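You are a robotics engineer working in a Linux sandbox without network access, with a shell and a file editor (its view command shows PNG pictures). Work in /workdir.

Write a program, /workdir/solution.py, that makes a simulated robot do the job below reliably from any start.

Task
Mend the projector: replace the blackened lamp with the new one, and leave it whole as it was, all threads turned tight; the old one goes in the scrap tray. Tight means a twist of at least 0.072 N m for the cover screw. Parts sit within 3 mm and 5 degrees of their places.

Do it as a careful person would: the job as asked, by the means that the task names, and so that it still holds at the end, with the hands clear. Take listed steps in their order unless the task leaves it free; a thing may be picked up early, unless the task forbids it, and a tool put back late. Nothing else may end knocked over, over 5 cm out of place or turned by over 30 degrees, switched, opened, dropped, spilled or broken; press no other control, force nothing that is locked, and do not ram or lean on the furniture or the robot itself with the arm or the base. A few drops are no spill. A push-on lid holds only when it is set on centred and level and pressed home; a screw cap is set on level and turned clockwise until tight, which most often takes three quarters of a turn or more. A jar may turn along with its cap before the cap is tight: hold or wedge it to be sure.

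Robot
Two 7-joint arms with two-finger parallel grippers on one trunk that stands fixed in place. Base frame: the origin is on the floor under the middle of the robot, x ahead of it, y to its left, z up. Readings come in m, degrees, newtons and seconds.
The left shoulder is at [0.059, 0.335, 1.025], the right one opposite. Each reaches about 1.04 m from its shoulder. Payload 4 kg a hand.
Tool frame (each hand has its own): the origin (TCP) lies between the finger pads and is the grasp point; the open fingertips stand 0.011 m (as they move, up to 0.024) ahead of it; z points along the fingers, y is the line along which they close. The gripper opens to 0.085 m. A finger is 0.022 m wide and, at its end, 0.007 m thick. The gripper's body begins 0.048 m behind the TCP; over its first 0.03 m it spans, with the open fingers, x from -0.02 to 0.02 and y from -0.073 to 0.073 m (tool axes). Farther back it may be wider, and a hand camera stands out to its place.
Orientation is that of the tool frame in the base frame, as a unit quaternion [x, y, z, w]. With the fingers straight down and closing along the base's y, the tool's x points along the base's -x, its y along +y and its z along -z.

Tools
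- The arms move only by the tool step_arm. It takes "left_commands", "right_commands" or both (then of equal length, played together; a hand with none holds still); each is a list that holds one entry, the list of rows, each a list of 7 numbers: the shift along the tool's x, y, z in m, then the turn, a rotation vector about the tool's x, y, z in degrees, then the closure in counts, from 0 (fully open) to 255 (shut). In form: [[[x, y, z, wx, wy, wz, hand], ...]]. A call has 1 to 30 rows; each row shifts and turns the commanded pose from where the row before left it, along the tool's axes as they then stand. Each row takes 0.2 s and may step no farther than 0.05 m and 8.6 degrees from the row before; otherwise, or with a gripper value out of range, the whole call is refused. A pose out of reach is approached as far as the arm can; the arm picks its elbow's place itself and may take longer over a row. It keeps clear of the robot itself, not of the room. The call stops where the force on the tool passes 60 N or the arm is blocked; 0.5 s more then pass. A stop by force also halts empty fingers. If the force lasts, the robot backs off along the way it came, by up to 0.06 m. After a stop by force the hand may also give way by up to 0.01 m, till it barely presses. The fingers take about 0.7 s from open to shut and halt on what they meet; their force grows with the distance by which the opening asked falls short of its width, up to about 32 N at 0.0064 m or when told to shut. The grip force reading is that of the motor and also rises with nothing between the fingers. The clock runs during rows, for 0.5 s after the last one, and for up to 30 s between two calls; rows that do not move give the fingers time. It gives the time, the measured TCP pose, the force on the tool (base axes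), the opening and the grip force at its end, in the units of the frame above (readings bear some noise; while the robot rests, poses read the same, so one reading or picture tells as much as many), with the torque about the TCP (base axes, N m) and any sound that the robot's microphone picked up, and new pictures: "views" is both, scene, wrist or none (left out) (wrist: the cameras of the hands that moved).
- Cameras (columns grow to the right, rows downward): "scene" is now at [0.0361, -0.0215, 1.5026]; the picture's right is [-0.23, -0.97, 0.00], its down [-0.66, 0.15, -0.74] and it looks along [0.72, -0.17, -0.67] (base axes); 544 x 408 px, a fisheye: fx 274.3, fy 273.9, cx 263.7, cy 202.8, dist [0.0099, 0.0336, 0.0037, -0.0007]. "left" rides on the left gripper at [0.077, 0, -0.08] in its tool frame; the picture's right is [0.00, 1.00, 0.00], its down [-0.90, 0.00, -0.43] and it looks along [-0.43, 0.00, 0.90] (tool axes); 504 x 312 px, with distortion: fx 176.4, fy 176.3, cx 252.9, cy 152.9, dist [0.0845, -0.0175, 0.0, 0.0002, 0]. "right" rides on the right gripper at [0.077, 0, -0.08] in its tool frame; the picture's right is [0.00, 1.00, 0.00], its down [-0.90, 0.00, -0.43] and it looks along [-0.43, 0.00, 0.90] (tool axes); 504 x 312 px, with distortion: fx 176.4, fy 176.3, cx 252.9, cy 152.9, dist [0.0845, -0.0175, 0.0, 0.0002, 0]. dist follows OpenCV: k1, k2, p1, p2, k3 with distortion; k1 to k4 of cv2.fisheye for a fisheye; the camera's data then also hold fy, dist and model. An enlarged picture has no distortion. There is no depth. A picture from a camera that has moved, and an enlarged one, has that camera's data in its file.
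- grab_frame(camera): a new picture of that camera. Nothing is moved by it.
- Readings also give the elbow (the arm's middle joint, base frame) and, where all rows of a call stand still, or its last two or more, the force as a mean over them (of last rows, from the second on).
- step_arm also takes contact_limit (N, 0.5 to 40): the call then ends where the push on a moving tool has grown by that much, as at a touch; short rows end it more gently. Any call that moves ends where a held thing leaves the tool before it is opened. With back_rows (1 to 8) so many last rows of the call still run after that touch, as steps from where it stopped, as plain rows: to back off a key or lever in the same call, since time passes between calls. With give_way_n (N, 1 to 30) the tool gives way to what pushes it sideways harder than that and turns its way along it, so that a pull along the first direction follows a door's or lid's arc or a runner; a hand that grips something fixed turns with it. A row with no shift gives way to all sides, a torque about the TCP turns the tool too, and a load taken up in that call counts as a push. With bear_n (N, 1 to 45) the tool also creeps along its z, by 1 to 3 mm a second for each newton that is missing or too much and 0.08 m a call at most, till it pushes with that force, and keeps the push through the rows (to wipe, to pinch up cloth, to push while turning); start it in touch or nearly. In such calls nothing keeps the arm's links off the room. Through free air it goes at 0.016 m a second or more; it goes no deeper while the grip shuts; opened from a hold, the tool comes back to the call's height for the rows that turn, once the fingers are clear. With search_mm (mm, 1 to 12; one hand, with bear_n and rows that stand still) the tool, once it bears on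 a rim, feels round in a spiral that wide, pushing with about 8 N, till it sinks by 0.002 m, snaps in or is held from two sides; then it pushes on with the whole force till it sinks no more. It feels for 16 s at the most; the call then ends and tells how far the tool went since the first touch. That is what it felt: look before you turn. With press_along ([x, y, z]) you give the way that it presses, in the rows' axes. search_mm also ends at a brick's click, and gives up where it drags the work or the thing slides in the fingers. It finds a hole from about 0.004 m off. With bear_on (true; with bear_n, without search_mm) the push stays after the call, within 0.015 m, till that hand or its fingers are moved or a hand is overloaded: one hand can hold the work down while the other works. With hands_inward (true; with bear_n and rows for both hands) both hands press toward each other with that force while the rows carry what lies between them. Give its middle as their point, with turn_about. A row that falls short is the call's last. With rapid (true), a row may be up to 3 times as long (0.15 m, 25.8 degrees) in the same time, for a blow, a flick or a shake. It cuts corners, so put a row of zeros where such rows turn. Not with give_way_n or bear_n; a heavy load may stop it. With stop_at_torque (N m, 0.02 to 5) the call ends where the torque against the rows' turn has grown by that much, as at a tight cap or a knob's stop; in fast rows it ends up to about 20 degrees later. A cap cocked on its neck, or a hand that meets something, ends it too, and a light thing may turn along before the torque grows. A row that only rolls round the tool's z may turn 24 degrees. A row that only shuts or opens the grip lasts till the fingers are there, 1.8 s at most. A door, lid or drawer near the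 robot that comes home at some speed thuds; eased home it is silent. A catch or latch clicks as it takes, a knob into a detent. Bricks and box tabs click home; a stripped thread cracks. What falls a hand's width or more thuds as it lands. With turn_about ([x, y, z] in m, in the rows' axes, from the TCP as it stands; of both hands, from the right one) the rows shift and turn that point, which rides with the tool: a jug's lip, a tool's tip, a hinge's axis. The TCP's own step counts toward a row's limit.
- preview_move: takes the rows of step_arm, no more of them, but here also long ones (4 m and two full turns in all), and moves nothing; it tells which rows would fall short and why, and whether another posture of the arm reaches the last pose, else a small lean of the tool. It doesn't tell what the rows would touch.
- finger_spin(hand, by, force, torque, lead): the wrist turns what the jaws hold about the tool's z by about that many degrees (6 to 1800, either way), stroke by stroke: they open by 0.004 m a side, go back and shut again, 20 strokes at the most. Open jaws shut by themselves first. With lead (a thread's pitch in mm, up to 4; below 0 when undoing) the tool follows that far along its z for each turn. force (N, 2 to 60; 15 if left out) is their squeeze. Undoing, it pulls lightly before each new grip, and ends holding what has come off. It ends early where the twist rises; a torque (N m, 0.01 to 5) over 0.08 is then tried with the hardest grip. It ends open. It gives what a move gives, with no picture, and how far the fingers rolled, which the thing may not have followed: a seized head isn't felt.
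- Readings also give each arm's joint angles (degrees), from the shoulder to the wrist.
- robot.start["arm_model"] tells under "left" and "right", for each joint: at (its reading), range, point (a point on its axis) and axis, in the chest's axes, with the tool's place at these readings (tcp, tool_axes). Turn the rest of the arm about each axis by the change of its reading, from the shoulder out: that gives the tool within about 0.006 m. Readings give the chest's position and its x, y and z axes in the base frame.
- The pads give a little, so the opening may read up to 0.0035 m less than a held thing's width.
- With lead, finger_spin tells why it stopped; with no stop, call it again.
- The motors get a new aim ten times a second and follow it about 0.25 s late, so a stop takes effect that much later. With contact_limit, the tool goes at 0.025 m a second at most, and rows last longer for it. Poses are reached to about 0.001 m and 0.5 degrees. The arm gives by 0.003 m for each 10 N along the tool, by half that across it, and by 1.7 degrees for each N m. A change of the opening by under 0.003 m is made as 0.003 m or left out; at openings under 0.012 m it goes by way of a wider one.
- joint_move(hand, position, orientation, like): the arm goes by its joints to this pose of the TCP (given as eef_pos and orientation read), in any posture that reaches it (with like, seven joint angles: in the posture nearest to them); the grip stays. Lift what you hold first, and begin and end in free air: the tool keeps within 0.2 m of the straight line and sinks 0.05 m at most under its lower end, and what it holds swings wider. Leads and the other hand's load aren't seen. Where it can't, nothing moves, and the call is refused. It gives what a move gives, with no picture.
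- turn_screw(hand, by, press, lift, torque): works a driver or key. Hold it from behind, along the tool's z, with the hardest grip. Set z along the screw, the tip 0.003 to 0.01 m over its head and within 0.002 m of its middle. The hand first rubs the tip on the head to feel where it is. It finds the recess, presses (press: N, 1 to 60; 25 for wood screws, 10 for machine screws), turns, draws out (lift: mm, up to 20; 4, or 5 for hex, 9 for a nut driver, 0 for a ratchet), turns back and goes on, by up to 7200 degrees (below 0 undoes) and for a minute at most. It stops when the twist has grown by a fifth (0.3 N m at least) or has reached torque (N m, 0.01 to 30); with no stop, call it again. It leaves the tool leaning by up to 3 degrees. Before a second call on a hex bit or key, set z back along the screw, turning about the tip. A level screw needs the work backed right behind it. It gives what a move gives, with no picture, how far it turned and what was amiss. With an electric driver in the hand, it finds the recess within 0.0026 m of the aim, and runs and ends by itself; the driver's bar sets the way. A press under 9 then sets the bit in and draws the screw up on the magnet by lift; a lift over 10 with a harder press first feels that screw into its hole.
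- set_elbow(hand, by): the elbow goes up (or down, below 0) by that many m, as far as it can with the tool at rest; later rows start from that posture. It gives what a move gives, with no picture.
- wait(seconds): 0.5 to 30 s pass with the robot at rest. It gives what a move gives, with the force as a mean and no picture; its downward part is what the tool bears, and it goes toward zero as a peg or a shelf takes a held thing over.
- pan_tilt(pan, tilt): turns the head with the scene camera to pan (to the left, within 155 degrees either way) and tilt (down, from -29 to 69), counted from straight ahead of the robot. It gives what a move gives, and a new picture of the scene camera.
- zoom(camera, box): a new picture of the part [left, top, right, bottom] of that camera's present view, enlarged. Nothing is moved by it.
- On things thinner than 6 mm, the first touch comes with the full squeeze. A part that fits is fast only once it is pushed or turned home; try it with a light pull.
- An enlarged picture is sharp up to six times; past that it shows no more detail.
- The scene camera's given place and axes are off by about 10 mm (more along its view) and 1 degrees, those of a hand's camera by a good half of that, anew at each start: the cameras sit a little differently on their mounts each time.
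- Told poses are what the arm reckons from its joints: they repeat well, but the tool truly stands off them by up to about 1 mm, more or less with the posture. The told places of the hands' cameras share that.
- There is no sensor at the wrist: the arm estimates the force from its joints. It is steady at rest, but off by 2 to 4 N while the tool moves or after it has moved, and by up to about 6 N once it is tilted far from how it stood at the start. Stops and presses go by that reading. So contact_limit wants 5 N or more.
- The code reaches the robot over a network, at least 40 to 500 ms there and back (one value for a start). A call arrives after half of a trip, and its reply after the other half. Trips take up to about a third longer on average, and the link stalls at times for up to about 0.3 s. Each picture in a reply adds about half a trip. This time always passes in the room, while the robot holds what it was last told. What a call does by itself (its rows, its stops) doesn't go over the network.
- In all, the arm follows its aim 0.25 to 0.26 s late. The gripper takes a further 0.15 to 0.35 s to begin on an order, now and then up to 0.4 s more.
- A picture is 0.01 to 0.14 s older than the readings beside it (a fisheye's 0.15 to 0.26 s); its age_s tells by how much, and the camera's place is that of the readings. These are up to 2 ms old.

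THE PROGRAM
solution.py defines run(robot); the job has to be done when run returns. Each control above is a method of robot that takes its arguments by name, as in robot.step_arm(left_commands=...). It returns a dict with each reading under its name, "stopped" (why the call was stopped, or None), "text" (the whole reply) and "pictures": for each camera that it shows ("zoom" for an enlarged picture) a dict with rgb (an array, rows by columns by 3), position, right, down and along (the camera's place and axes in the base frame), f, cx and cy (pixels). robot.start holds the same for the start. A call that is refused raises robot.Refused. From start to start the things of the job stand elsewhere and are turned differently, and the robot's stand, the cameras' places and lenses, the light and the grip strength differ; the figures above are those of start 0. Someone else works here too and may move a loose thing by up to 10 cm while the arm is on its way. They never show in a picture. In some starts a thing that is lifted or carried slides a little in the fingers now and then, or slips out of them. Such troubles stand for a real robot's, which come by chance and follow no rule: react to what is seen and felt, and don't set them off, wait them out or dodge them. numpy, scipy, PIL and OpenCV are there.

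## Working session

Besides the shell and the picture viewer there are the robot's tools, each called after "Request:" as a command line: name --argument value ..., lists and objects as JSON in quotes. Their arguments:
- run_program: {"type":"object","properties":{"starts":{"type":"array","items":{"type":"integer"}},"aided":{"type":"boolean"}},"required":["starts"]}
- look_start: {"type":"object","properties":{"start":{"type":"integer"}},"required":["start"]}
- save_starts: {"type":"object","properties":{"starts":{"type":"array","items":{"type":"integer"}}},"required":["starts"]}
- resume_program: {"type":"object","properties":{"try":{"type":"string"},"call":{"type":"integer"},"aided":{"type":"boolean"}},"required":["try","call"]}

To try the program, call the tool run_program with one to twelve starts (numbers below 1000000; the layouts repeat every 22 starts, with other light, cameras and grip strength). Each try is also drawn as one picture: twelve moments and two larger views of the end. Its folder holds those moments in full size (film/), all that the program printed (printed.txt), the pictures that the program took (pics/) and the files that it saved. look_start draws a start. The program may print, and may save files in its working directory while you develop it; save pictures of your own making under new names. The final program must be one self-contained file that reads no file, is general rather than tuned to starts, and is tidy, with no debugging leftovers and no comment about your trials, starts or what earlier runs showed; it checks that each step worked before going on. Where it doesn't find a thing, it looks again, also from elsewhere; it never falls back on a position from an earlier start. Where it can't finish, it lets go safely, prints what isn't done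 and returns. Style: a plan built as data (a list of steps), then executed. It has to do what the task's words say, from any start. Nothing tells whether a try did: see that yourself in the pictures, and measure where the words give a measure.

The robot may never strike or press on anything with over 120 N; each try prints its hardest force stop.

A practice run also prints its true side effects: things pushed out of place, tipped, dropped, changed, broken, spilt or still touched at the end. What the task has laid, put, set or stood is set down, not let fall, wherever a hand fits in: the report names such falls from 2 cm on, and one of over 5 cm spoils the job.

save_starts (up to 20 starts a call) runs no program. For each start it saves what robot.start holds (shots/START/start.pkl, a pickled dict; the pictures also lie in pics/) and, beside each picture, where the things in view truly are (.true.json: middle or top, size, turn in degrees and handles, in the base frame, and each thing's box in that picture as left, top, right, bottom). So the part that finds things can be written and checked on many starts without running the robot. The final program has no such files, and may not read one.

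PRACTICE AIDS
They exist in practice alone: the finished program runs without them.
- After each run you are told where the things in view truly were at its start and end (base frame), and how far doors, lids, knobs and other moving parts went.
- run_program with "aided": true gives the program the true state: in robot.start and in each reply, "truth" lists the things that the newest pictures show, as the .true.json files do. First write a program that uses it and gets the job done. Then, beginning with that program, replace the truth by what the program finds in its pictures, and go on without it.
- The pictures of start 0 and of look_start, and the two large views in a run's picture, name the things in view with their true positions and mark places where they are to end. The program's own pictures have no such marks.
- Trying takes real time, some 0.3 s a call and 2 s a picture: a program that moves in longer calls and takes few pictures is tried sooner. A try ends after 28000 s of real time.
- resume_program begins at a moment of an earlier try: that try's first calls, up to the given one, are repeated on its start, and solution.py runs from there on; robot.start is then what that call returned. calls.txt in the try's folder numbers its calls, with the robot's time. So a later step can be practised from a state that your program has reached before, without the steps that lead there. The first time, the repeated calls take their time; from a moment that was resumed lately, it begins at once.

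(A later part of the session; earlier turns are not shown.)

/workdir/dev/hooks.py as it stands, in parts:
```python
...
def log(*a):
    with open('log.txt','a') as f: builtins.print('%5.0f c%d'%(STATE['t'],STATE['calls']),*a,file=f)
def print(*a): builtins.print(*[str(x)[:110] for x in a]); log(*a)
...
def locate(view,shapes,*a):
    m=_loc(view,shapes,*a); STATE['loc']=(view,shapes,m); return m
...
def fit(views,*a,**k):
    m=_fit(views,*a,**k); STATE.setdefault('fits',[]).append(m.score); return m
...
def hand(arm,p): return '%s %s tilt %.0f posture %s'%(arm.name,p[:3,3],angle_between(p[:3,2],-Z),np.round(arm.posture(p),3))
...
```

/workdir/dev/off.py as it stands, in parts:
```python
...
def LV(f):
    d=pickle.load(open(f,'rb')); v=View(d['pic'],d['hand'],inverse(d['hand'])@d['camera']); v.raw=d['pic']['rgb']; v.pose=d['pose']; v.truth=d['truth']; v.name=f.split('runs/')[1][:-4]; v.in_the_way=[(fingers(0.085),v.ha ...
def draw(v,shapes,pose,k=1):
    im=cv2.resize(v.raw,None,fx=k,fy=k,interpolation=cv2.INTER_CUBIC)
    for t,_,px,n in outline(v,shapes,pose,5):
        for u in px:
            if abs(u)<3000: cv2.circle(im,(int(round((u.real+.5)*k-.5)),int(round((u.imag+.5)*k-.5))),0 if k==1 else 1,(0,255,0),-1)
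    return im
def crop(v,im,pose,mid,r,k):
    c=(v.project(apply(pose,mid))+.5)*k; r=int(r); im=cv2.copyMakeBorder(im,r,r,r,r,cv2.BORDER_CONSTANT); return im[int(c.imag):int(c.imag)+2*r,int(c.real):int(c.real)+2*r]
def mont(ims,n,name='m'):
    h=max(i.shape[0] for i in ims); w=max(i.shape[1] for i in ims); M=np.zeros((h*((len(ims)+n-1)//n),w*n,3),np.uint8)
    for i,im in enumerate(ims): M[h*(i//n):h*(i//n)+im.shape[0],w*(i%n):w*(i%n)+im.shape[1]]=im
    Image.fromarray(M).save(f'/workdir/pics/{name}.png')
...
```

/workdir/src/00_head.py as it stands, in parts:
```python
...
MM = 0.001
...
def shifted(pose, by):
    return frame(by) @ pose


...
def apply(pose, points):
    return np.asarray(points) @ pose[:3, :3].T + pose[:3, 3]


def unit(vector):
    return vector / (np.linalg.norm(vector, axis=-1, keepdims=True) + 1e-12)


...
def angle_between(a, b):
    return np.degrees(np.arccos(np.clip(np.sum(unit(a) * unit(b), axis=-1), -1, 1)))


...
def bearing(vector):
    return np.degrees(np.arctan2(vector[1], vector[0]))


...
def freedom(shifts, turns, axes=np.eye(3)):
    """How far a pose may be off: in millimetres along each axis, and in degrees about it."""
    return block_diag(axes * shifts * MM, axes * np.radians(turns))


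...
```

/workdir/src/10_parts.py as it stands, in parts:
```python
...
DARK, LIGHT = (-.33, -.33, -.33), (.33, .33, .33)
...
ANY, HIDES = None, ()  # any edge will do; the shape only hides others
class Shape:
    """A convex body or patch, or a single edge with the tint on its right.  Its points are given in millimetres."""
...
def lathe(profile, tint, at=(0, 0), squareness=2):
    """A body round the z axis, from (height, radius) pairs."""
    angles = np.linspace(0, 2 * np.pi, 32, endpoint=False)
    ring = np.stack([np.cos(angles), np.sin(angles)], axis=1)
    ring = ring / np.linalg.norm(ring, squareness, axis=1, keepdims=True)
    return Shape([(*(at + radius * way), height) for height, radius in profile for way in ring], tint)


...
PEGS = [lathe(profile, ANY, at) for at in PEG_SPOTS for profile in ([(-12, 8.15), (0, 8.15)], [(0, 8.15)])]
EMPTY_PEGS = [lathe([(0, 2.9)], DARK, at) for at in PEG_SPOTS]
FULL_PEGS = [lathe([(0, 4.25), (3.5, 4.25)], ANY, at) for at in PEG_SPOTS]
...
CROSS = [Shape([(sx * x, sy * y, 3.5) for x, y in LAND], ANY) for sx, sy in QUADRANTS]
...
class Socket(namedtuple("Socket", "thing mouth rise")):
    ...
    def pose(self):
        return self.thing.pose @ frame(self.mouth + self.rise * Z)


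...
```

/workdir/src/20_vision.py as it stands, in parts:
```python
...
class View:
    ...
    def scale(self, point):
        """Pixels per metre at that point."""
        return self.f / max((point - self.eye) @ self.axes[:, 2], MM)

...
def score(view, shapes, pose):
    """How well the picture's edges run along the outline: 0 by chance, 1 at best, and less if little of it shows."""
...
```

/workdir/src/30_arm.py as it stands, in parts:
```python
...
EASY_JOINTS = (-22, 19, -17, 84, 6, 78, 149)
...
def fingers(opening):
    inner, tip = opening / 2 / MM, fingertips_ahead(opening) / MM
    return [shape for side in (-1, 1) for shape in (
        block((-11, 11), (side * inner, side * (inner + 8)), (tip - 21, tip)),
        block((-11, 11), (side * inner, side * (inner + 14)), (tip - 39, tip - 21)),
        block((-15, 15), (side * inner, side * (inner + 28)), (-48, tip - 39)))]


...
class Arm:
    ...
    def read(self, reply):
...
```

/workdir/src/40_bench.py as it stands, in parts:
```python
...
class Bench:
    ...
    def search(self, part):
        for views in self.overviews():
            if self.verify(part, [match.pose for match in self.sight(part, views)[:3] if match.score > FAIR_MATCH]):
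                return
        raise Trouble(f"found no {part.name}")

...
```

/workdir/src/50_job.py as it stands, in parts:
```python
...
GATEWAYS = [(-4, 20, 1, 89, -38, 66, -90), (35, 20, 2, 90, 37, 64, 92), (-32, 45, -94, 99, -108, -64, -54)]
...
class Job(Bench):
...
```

View /workdir/pics/m.png

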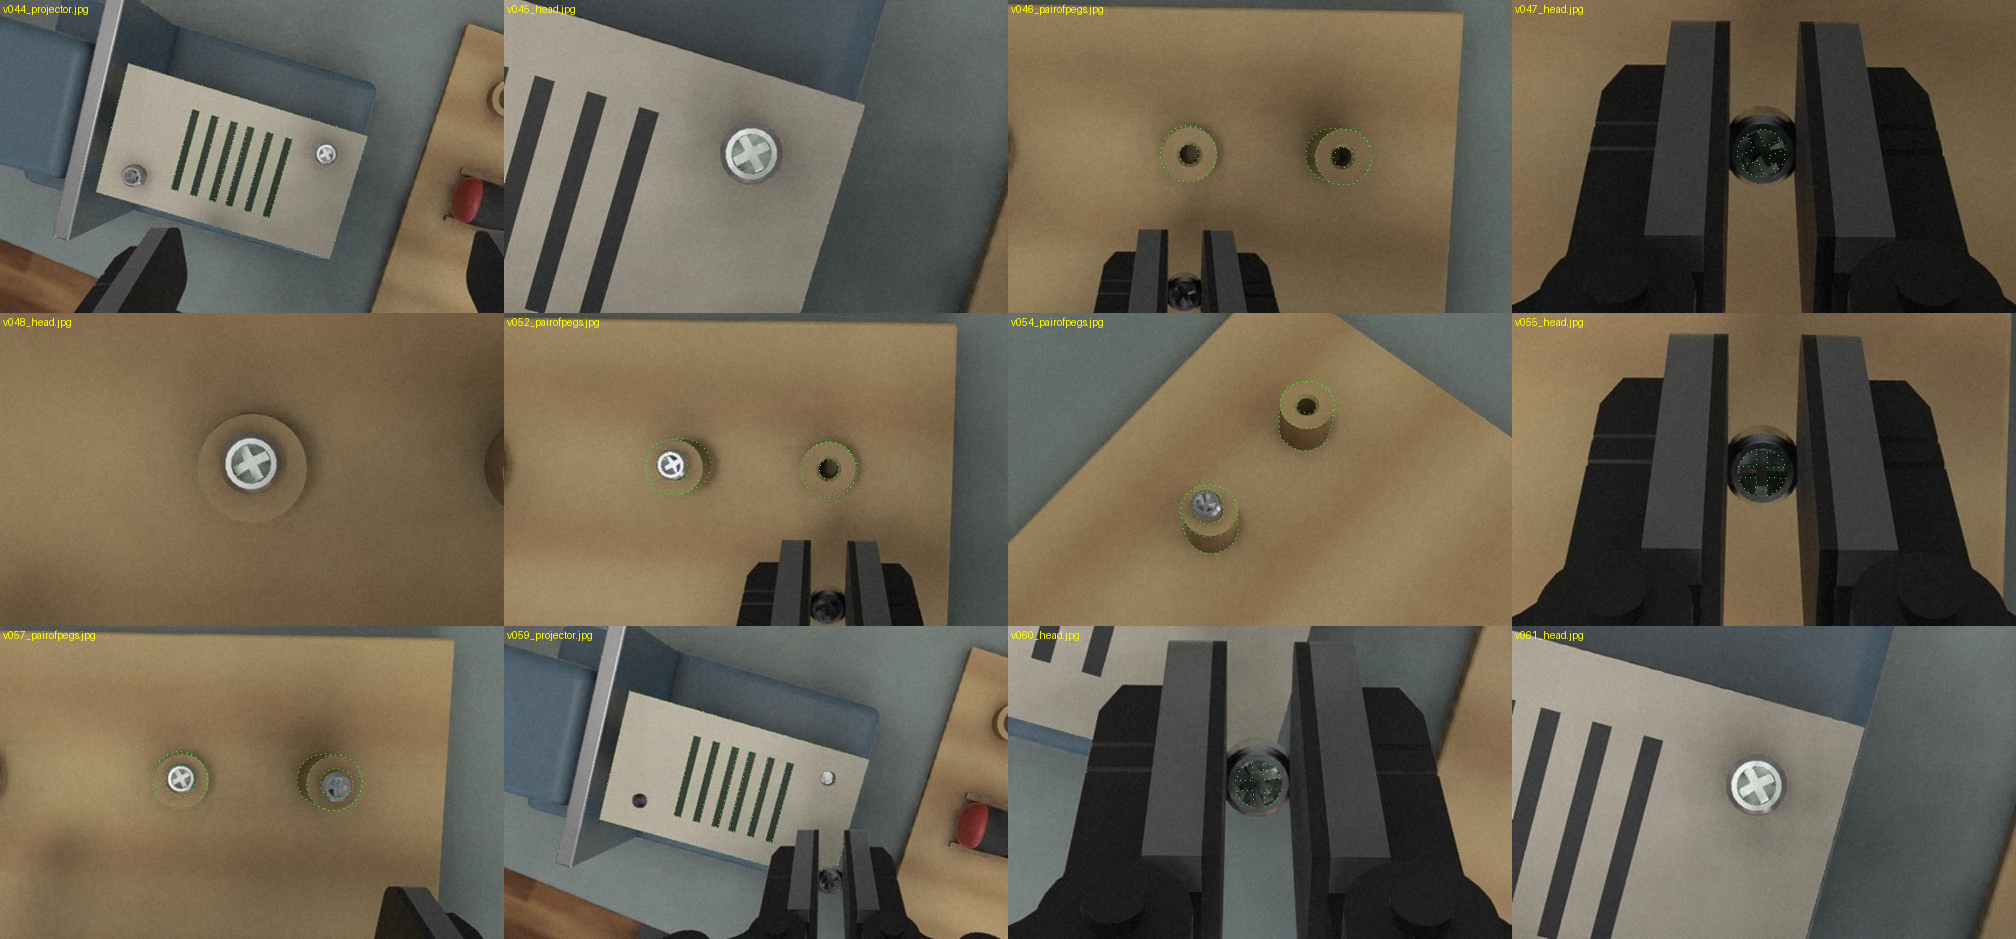

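```bash
cd /workdir && cat > dev/b8.py <<'EOF'
exec(open('/workdir/dev/off.py').read())
ims=[]
EDGES=[Shape([(-45,44.9,-12),(62.9,44.9,-12)],ANY),Shape([(62.9,44.9,-12),(62.9,-30,-12)],ANY)]
for f in sorted(glob.glob('/workdir/runs/052*/v0[4-9]*_pairofpegs.pkl')):
    v=LV(f)
    if v.scale(v.pose[:3,3])<2500: continue
    v.in_the_way=[(fingers(0.009),v.hand)]
    out=[]; 
    tops=[]
    for x,e,fu in zip((-.0226,.0226),EMPTY_PEGS,FULL_PEGS):
        m=fit([v],[e],v.pose,freedom((1,1,0),(0,0,0))); tops.append(e if m.score>.9 else fu)
    m2=fit([v],PEGS+tops+EDGES,v.pose,freedom((10,10,0),(0,0,5)))
    for x,e,t in zip((-.0226,.0226),EMPTY_PEGS,tops):
        if t is e:
            m=fit([v],[e],v.pose,freedom((1,1,0),(0,0,0))); out.append((((m.pose-v.pose)[:2,3]*1000).round(2).tolist(),(apply(m.pose-m2.pose,[x,0,0])[:2]*1000).round(2).tolist()))
    print(v.name,'%.2f %.2f'%(score(v,PEGS+tops,v.pose),m2.score),out)
    if 'v070' in f or 'start6/v049' in f: ims.append(draw(v,PEGS+tops,v.pose,2))
for f in ['052_start6/v071_head','052_start6/v072_head']: v=LV('/workdir/runs/%s.pkl'%f); ims.append(draw(v,CROSS,v.pose,2))
mont(ims,2)
EOF
python3 dev/b8.py; grep "since the first" runs/052_start6/log.txt | cut -c150-
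```

```text
052_start0/v046_pairofpegs 0.58 0.55 []
052_start0/v052_pairofpegs 0.50 0.55 []
052_start0/v053_pairofpegs 0.63 0.62 []
052_start0/v054_pairofpegs 0.60 0.57 []
052_start0/v057_pairofpegs 0.69 0.63 []
052_start0/v062_pairofpegs 0.62 0.54 []
052_start18/v044_pairofpegs 0.70 0.79 []
052_start18/v046_pairofpegs 0.69 0.79 []
052_start6/v049_pairofpegs 0.64 0.73 []
052_start6/v055_pairofpegs 0.65 0.74 []
052_start6/v058_pairofpegs 0.75 0.81 []
052_start6/v063_pairofpegs 0.73 0.78 []
052_start6/v070_pairofpegs 0.65 0.74 []
 -8]  the right tool went since the first touch: [0.0006, 0.0045, -0.0033]
```

View /workdir/pics/m.png

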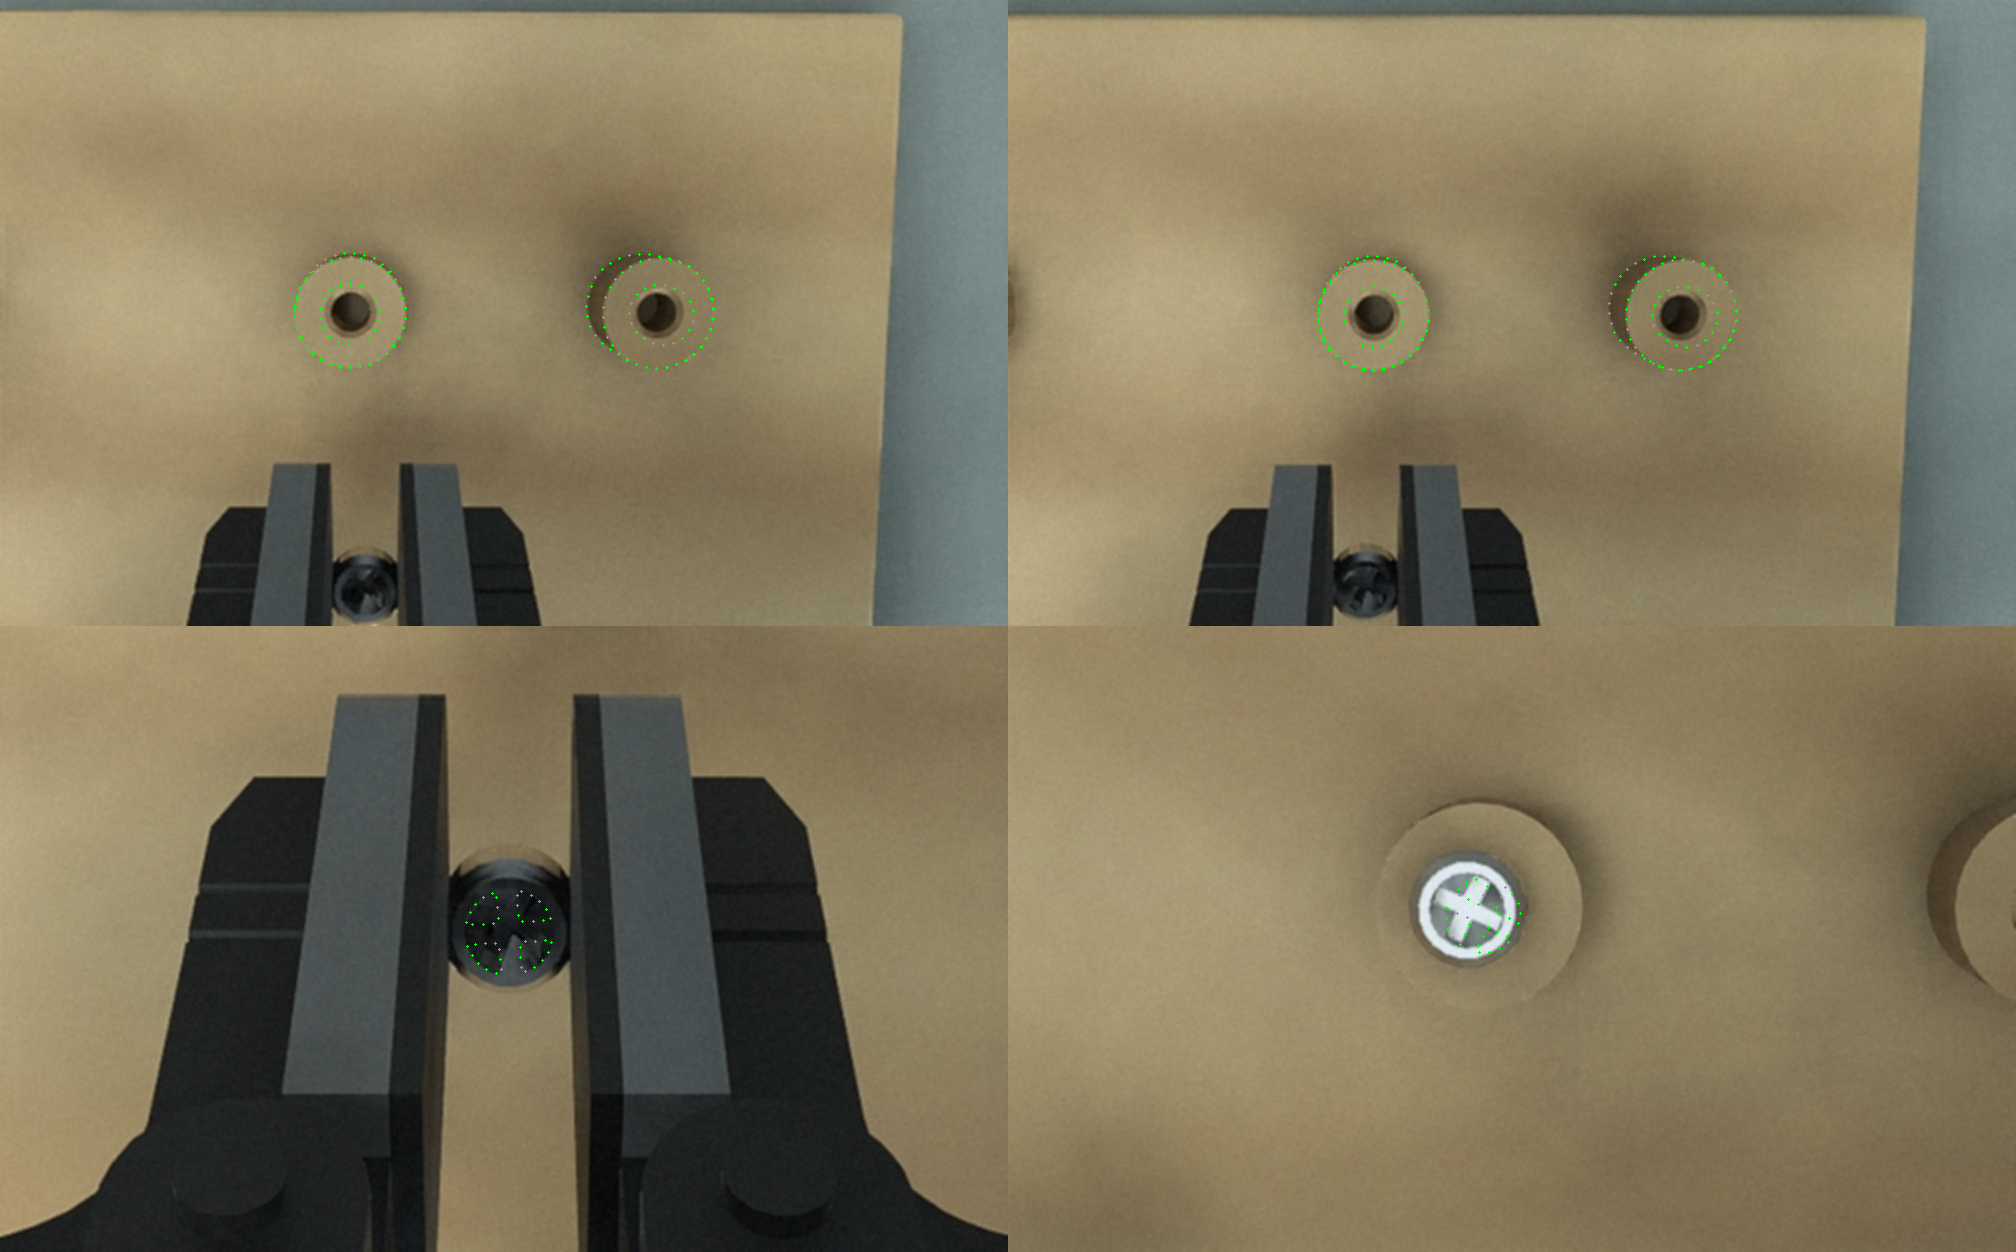

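```bash
cd /workdir && cat > dev/b9.py <<'EOF'
exec(open('/workdir/dev/off.py').read())
import re
ims=[]; data=[]
for d in sorted(glob.glob('/workdir/runs/052*')):
    L=open(d+'/log.txt').read().split('\n'); last=None; held=False
    for l in L:
        m=re.search(r'head (v\d+) score \S+ off \[(.*?)\]',l)
        if m:
            off=np.array(m.group(2).split(),float)*MM; v=LV(f'{d}/{m.group(1)}_head.pkl')
            if held:
                v.in_the_way=[]; guess=shifted(v.pose,-off); exp=last[1]@unit(last[0].hand[:3,0]*[1,1,0]); data.append((v,guess,exp,last[1]@last[0].hand[:3,1])); held=False
            else: last=(v,off)
        if 'pinched' in l: held=True
for z,r in((3.5,3.9),(3,4.1),(2.5,4.25),(3.5,4.25),(3.5,3.6)):
    S=[lathe([(z,r)],DARK)]; out=[]
    for v,g,exp,ey in data:
        m=locate(v,S,[g],0.002,lambda p:freedom((1,1,0),(0,0,0))); o=(m.pose-g)[:3,3]
        out.append((m.score,1000*(o@unit(v.hand[:3,0]*[1,1,0])-exp),1000*o@v.hand[:3,1],1000*exp,1000*ey))
        if z==3: ims.append(crop(v,draw(v,S,m.pose,3),m.pose,[0,0,.003],200,3))
    print(z,r); print(np.round(out,2).T)
mont(ims,5)
EOF
python3 dev/b9.py
```

```text
3.5 3.9
[[ 0.56  0.53  0.58  0.54  0.6   0.53  0.62  0.74  0.59]
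 [ 1.79  2.29  0.05  1.67  1.62  0.6   1.32  0.56  1.27]
 [-0.06 -0.27  0.07  0.08  0.12  0.13  0.12  0.02  0.13]
 [ 0.76 -0.44  0.88 -0.39  0.83 -1.3   0.98 -0.48  0.72]
 [-0.76 -0.08  0.2  -0.47  0.2  -0.    0.45 -0.42 -0.01]]
3 4.1
[[ 0.57  0.57  0.38  0.73  0.55  0.69  0.28  0.6   0.65]
 [ 0.23  0.74 -1.22  1.3  -0.06  1.16  0.81  0.15 -0.  ]
 [-0.   -0.03  0.06  0.01  0.09  0.18  0.23  0.07  0.14]
 [ 0.76 -0.44  0.88 -0.39  0.83 -1.3   0.98 -0.48  0.72]
 [-0.76 -0.08  0.2  -0.47  0.2  -0.    0.45 -0.42 -0.01]]
2.5 4.25
[[ 0.62  0.7   0.43  0.64  0.77  0.65  0.69  0.53  0.77]
 [-0.42  0.69 -1.26  0.96 -0.14  0.82  0.02 -0.28  0.49]
 [-0.03 -0.02 -0.02 -0.01  0.1   0.14  0.08 -0.18  0.13]
 [ 0.76 -0.44  0.88 -0.39  0.83 -1.3   0.98 -0.48  0.72]
 [-0.76 -0.08  0.2  -0.47  0.2  -0.    0.45 -0.42 -0.01]]
3.5 4.25
[[ 0.59  0.74  0.43  0.73  0.8   0.61  0.69  0.49  0.82]
 [-0.02  1.03 -0.88  0.35  0.22  1.15  0.41  0.01  0.83]
 [-0.05 -0.03 -0.07  0.09  0.11  0.14  0.08 -0.31  0.15]
 [ 0.76 -0.44  0.88 -0.39  0.83 -1.3   0.98 -0.48  0.72]
 [-0.76 -0.08  0.2  -0.47  0.2  -0.    0.45 -0.42 -0.01]]
3.5 3.6
[[ 0.52  0.55  0.45  0.7   0.72  0.44  0.31  0.32  0.71]
 [ 0.09  0.62 -0.65 -0.13 -0.32  0.75  0.01  0.78  0.22]
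 [ 1.41  0.73  1.43  0.79 -0.64  0.44 -0.62 -0.11 -0.56]
 [ 0.76 -0.44  0.88 -0.39  0.83 -1.3   0.98 -0.48  0.72]
 [-0.76 -0.08  0.2  -0.47  0.2  -0.    0.45 -0.42 -0.01]]
```

View /workdir/pics/m.png

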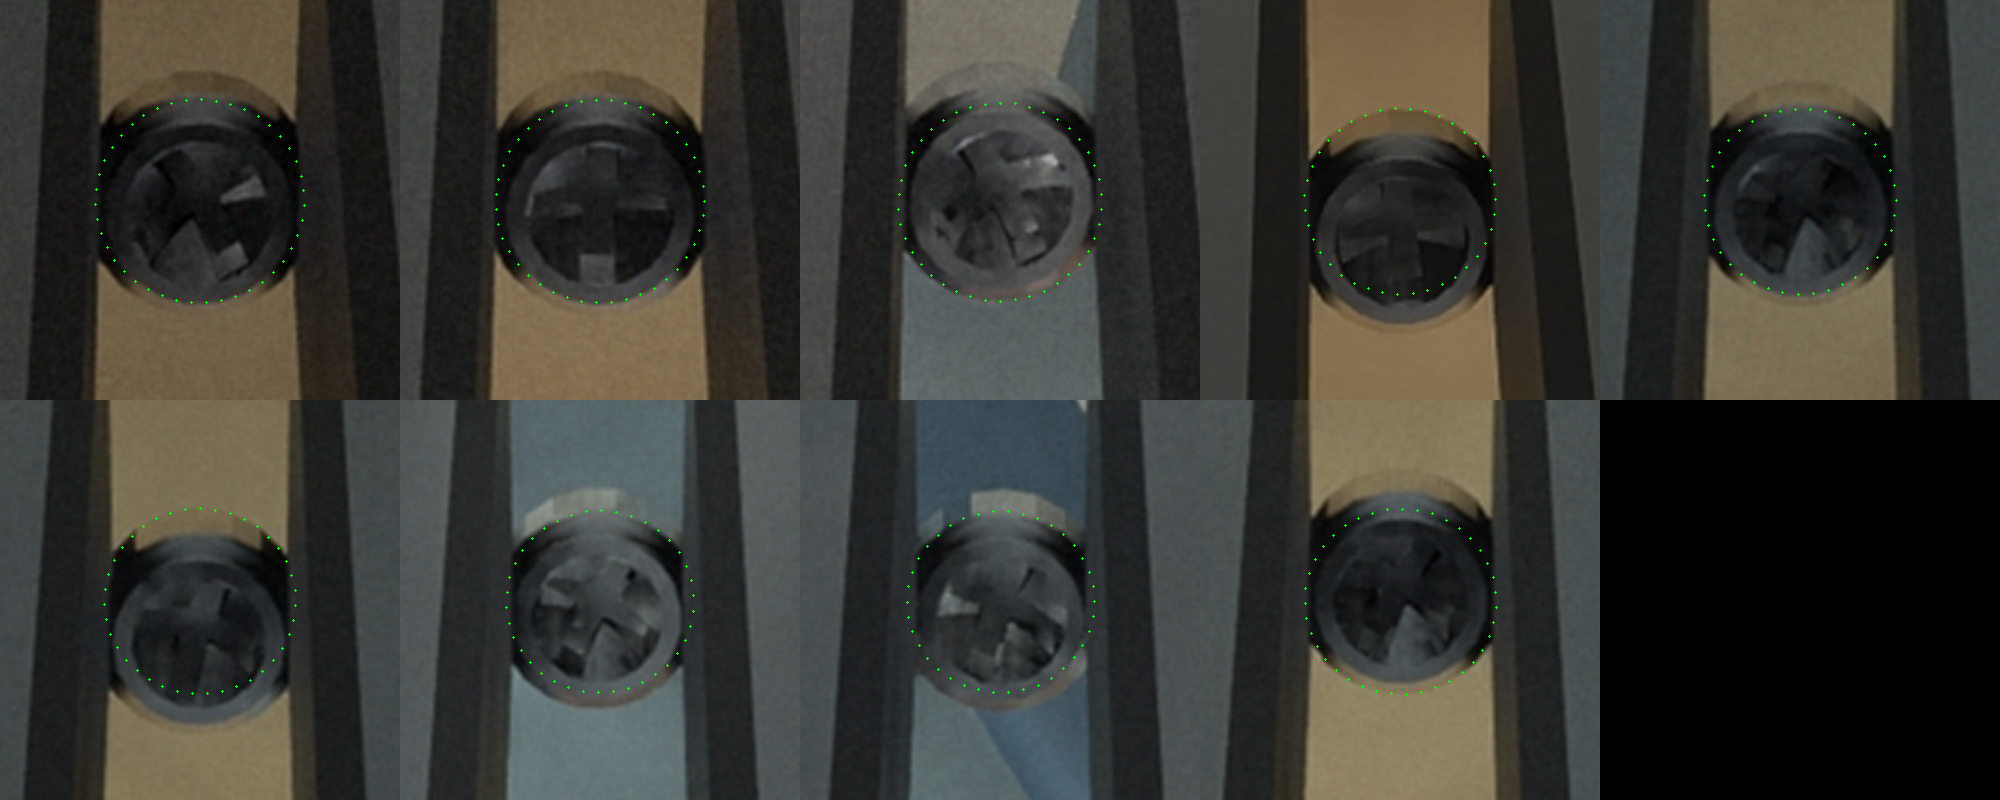

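```bash
cd /workdir && grep -E "JOINT_MOVE|slipped" runs/052_start10/log.txt | head -12; grep -H -A1 "slipped" runs/0[45]*/log.txt | grep -v "^--" | sed -E 's/runs.//; s/.log.txt//; s/  +/ /g' | cut -c1-170; cat > /tmp/g.py <<'EOF'
exec(open('/workdir/dev/tour.py').read())
job=Job(Fake)
for g in GATEWAYS+[EASY_JOINTS]:
    P=job.arms[0].chain.pose(g); print(g,P[:3,3],'tilt %.0f heading %.0f'%(angle_between(P[:3,2],-Z),bearing(P[:3,2])))
EOF
python3 /tmp/g.py
```

```text
  190 c121     JOINT_MOVE [-13.8, 42.3, -21.2, 53.6, -18.5, 58.4, 29.3]
  192 c122     JOINT_MOVE [-16.3, 42.7, -31.1, 60.0, -31.8, 41.2, 17.8]
  194 c123     JOINT_MOVE [-18.6, 42.8, -40.6, 66.6, -46.3, 24.0, 6.8]
  196 c124     JOINT_MOVE [-21.3, 43.4, -51.4, 72.7, -53.9, 6.7, -9.9]
  197 c125     JOINT_MOVE [-23.1, 42.7, -59.5, 79.2, -67.4, -9.5, -22.6]
  199 c126     JOINT_MOVE [-25.2, 41.7, -67.9, 85.7, -82.7, -25.4, -33.3]
  200 c127     JOINT_MOVE [-26.0, 41.9, -70.6, 87.2, -85.1, -29.2, -35.4]
  200 c127 TROUBLE the screwdriver slipped out of the fingers ['drive_screws', 'drive', 'turn_joints', 'joint_move', 'read']
  213 c130     JOINT_MOVE [-23.7, 19.0, -19.4, 84.4, 6.8, 77.6, 148.0]
040_start1: 626 c390 TROUBLE the screwdriver slipped out of the fingers ['drive_screws', 'take_driver', 'take', 'move', 'play']
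040_start1: 626 c390 Could not break the cover screws loose: the screwdriver slipped out of the fingers.
040_start1- 636 c395 Not done: .
042_start18: raise Trouble(f"the {lost.name} slipped out of the fingers")
042_start18:<run_path>.Trouble: the screwdriver slipped out of the fingers
042_start18-
042_start6: 282 c182 TRIAL (1.5, 0) 1 TROUBLE the screwdriver slipped out of the fingers
042_start6- 283 c183 right 1 {} [0.6344, 0.0376, 0.979] F [2.6, 0.8, -0.8] T 0.09 w 0.012 g 0.1 j [-2, 56, -16, 96, -104, 66, -19] stops so far: 1, the hardest at 65 N
042_start6: raise Trouble(f"the {lost.name} slipped out of the fingers")
042_start6:<run_path>.Trouble: the screwdriver slipped out of the fingers
042_start6-
044_start1: 627 c336 TROUBLE the heat shield slipped out of the fingers ['set_aside', 'carry', 'put', 'go', 'travel', 'move', 'play']
044_start1- 630 c338 STEP 7 take the heat shield off real 701
044_start6: 1617 c863 TROUBLE the screwdriver slipped out of the fingers ['drive_screws', 'put_driver_back', 'carry', 'put', 'go', 'travel', 'move', 'play']
044_start6- 1620 c865 STEP 14 tighten the cover screws real 1574
047_start12: 632 c351 TROUBLE the cover slipped out of the fingers ['lift_cover', 'set_aside', 'carry', 'take', 'move', 'play', 'read']
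047_start12- 633 c352 left 1 {} [0.5936, -0.0199, 0.9549] F [-1.5, 0.7, 1.1] T 0.06 w 0.052 g 0.1 j [38, 51, 13, 45, -10, 86, -103] heard: thud, thud
047_start19: 366 c189 TROUBLE the screwdriver slipped out of the fingers ['drive_screws', 'drive', 'turn_joints', 'joint_move', 'read']
047_start19- 369 c191 STEP 4 break the cover screws loose real 543
047_start2: 450 c247 TROUBLE the screwdriver slipped out of the fingers ['drive_screws', 'drive', 'turn_joints', 'joint_move', 'read']
047_start2- 453 c249 STEP 4 break the cover screws loose real 563
049_start6: 942 c530 TROUBLE the cover slipped out of the fingers ['fit_part', 'carry', 'take', 'move', 'play', 'read']
049_start6- 943 c531 left 1 {} [0.5704, 0.5336, 0.8932] F [-0.6, 0.6, 1.0] T -0.08 w 0.056 g 0.0 j [-13, 40, 15, 78, -11, 64, -34] heard: thud, thud
050_start10: 176 c106 TROUBLE the screwdriver slipped out of the fingers ['drive_screws', 'drive', 'turn_joints', 'joint_move', 'read']
050_start10- 179 c108 STEP 4 break the cover screws loose real 262
050_start10: 432 c261 TROUBLE the screwdriver slipped out of the fingers ['drive_screws', 'drive', 'turn_joints', 'play', 'read']
050_start10- 438 c265 STEP 4 break the cover screws loose real 547
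052_start10: 200 c127 TROUBLE the screwdriver slipped out of the fingers ['drive_screws', 'drive', 'turn_joints', 'joint_move', 'read']
052_start10- 202 c128 left 1 {} [0.7706, 0.1291, 1.1533] F [-1.4, 0.0, -4.1] T 0.15 w 0.0128 g 0.0 j [-26, 42, -71, 87, -85, -29, -36] heard: thud, thud, thud
(-4, 20, 1, 89, -38, 66, -90) [0.5611 0.1972 1.065 ] tilt 35 heading -70
(35, 20, 2, 90, 37, 64, 92) [0.5618 0.2007 1.059 ] tilt 35 heading 40
(-32, 45, -94, 99, -108, -64, -54) [0.5829 0.143  1.056 ] tilt 34 heading -21
(-22, 19, -17, 84, 6, 78, 149) [0.4889 0.4067 1.0478] tilt 0 heading 117
```

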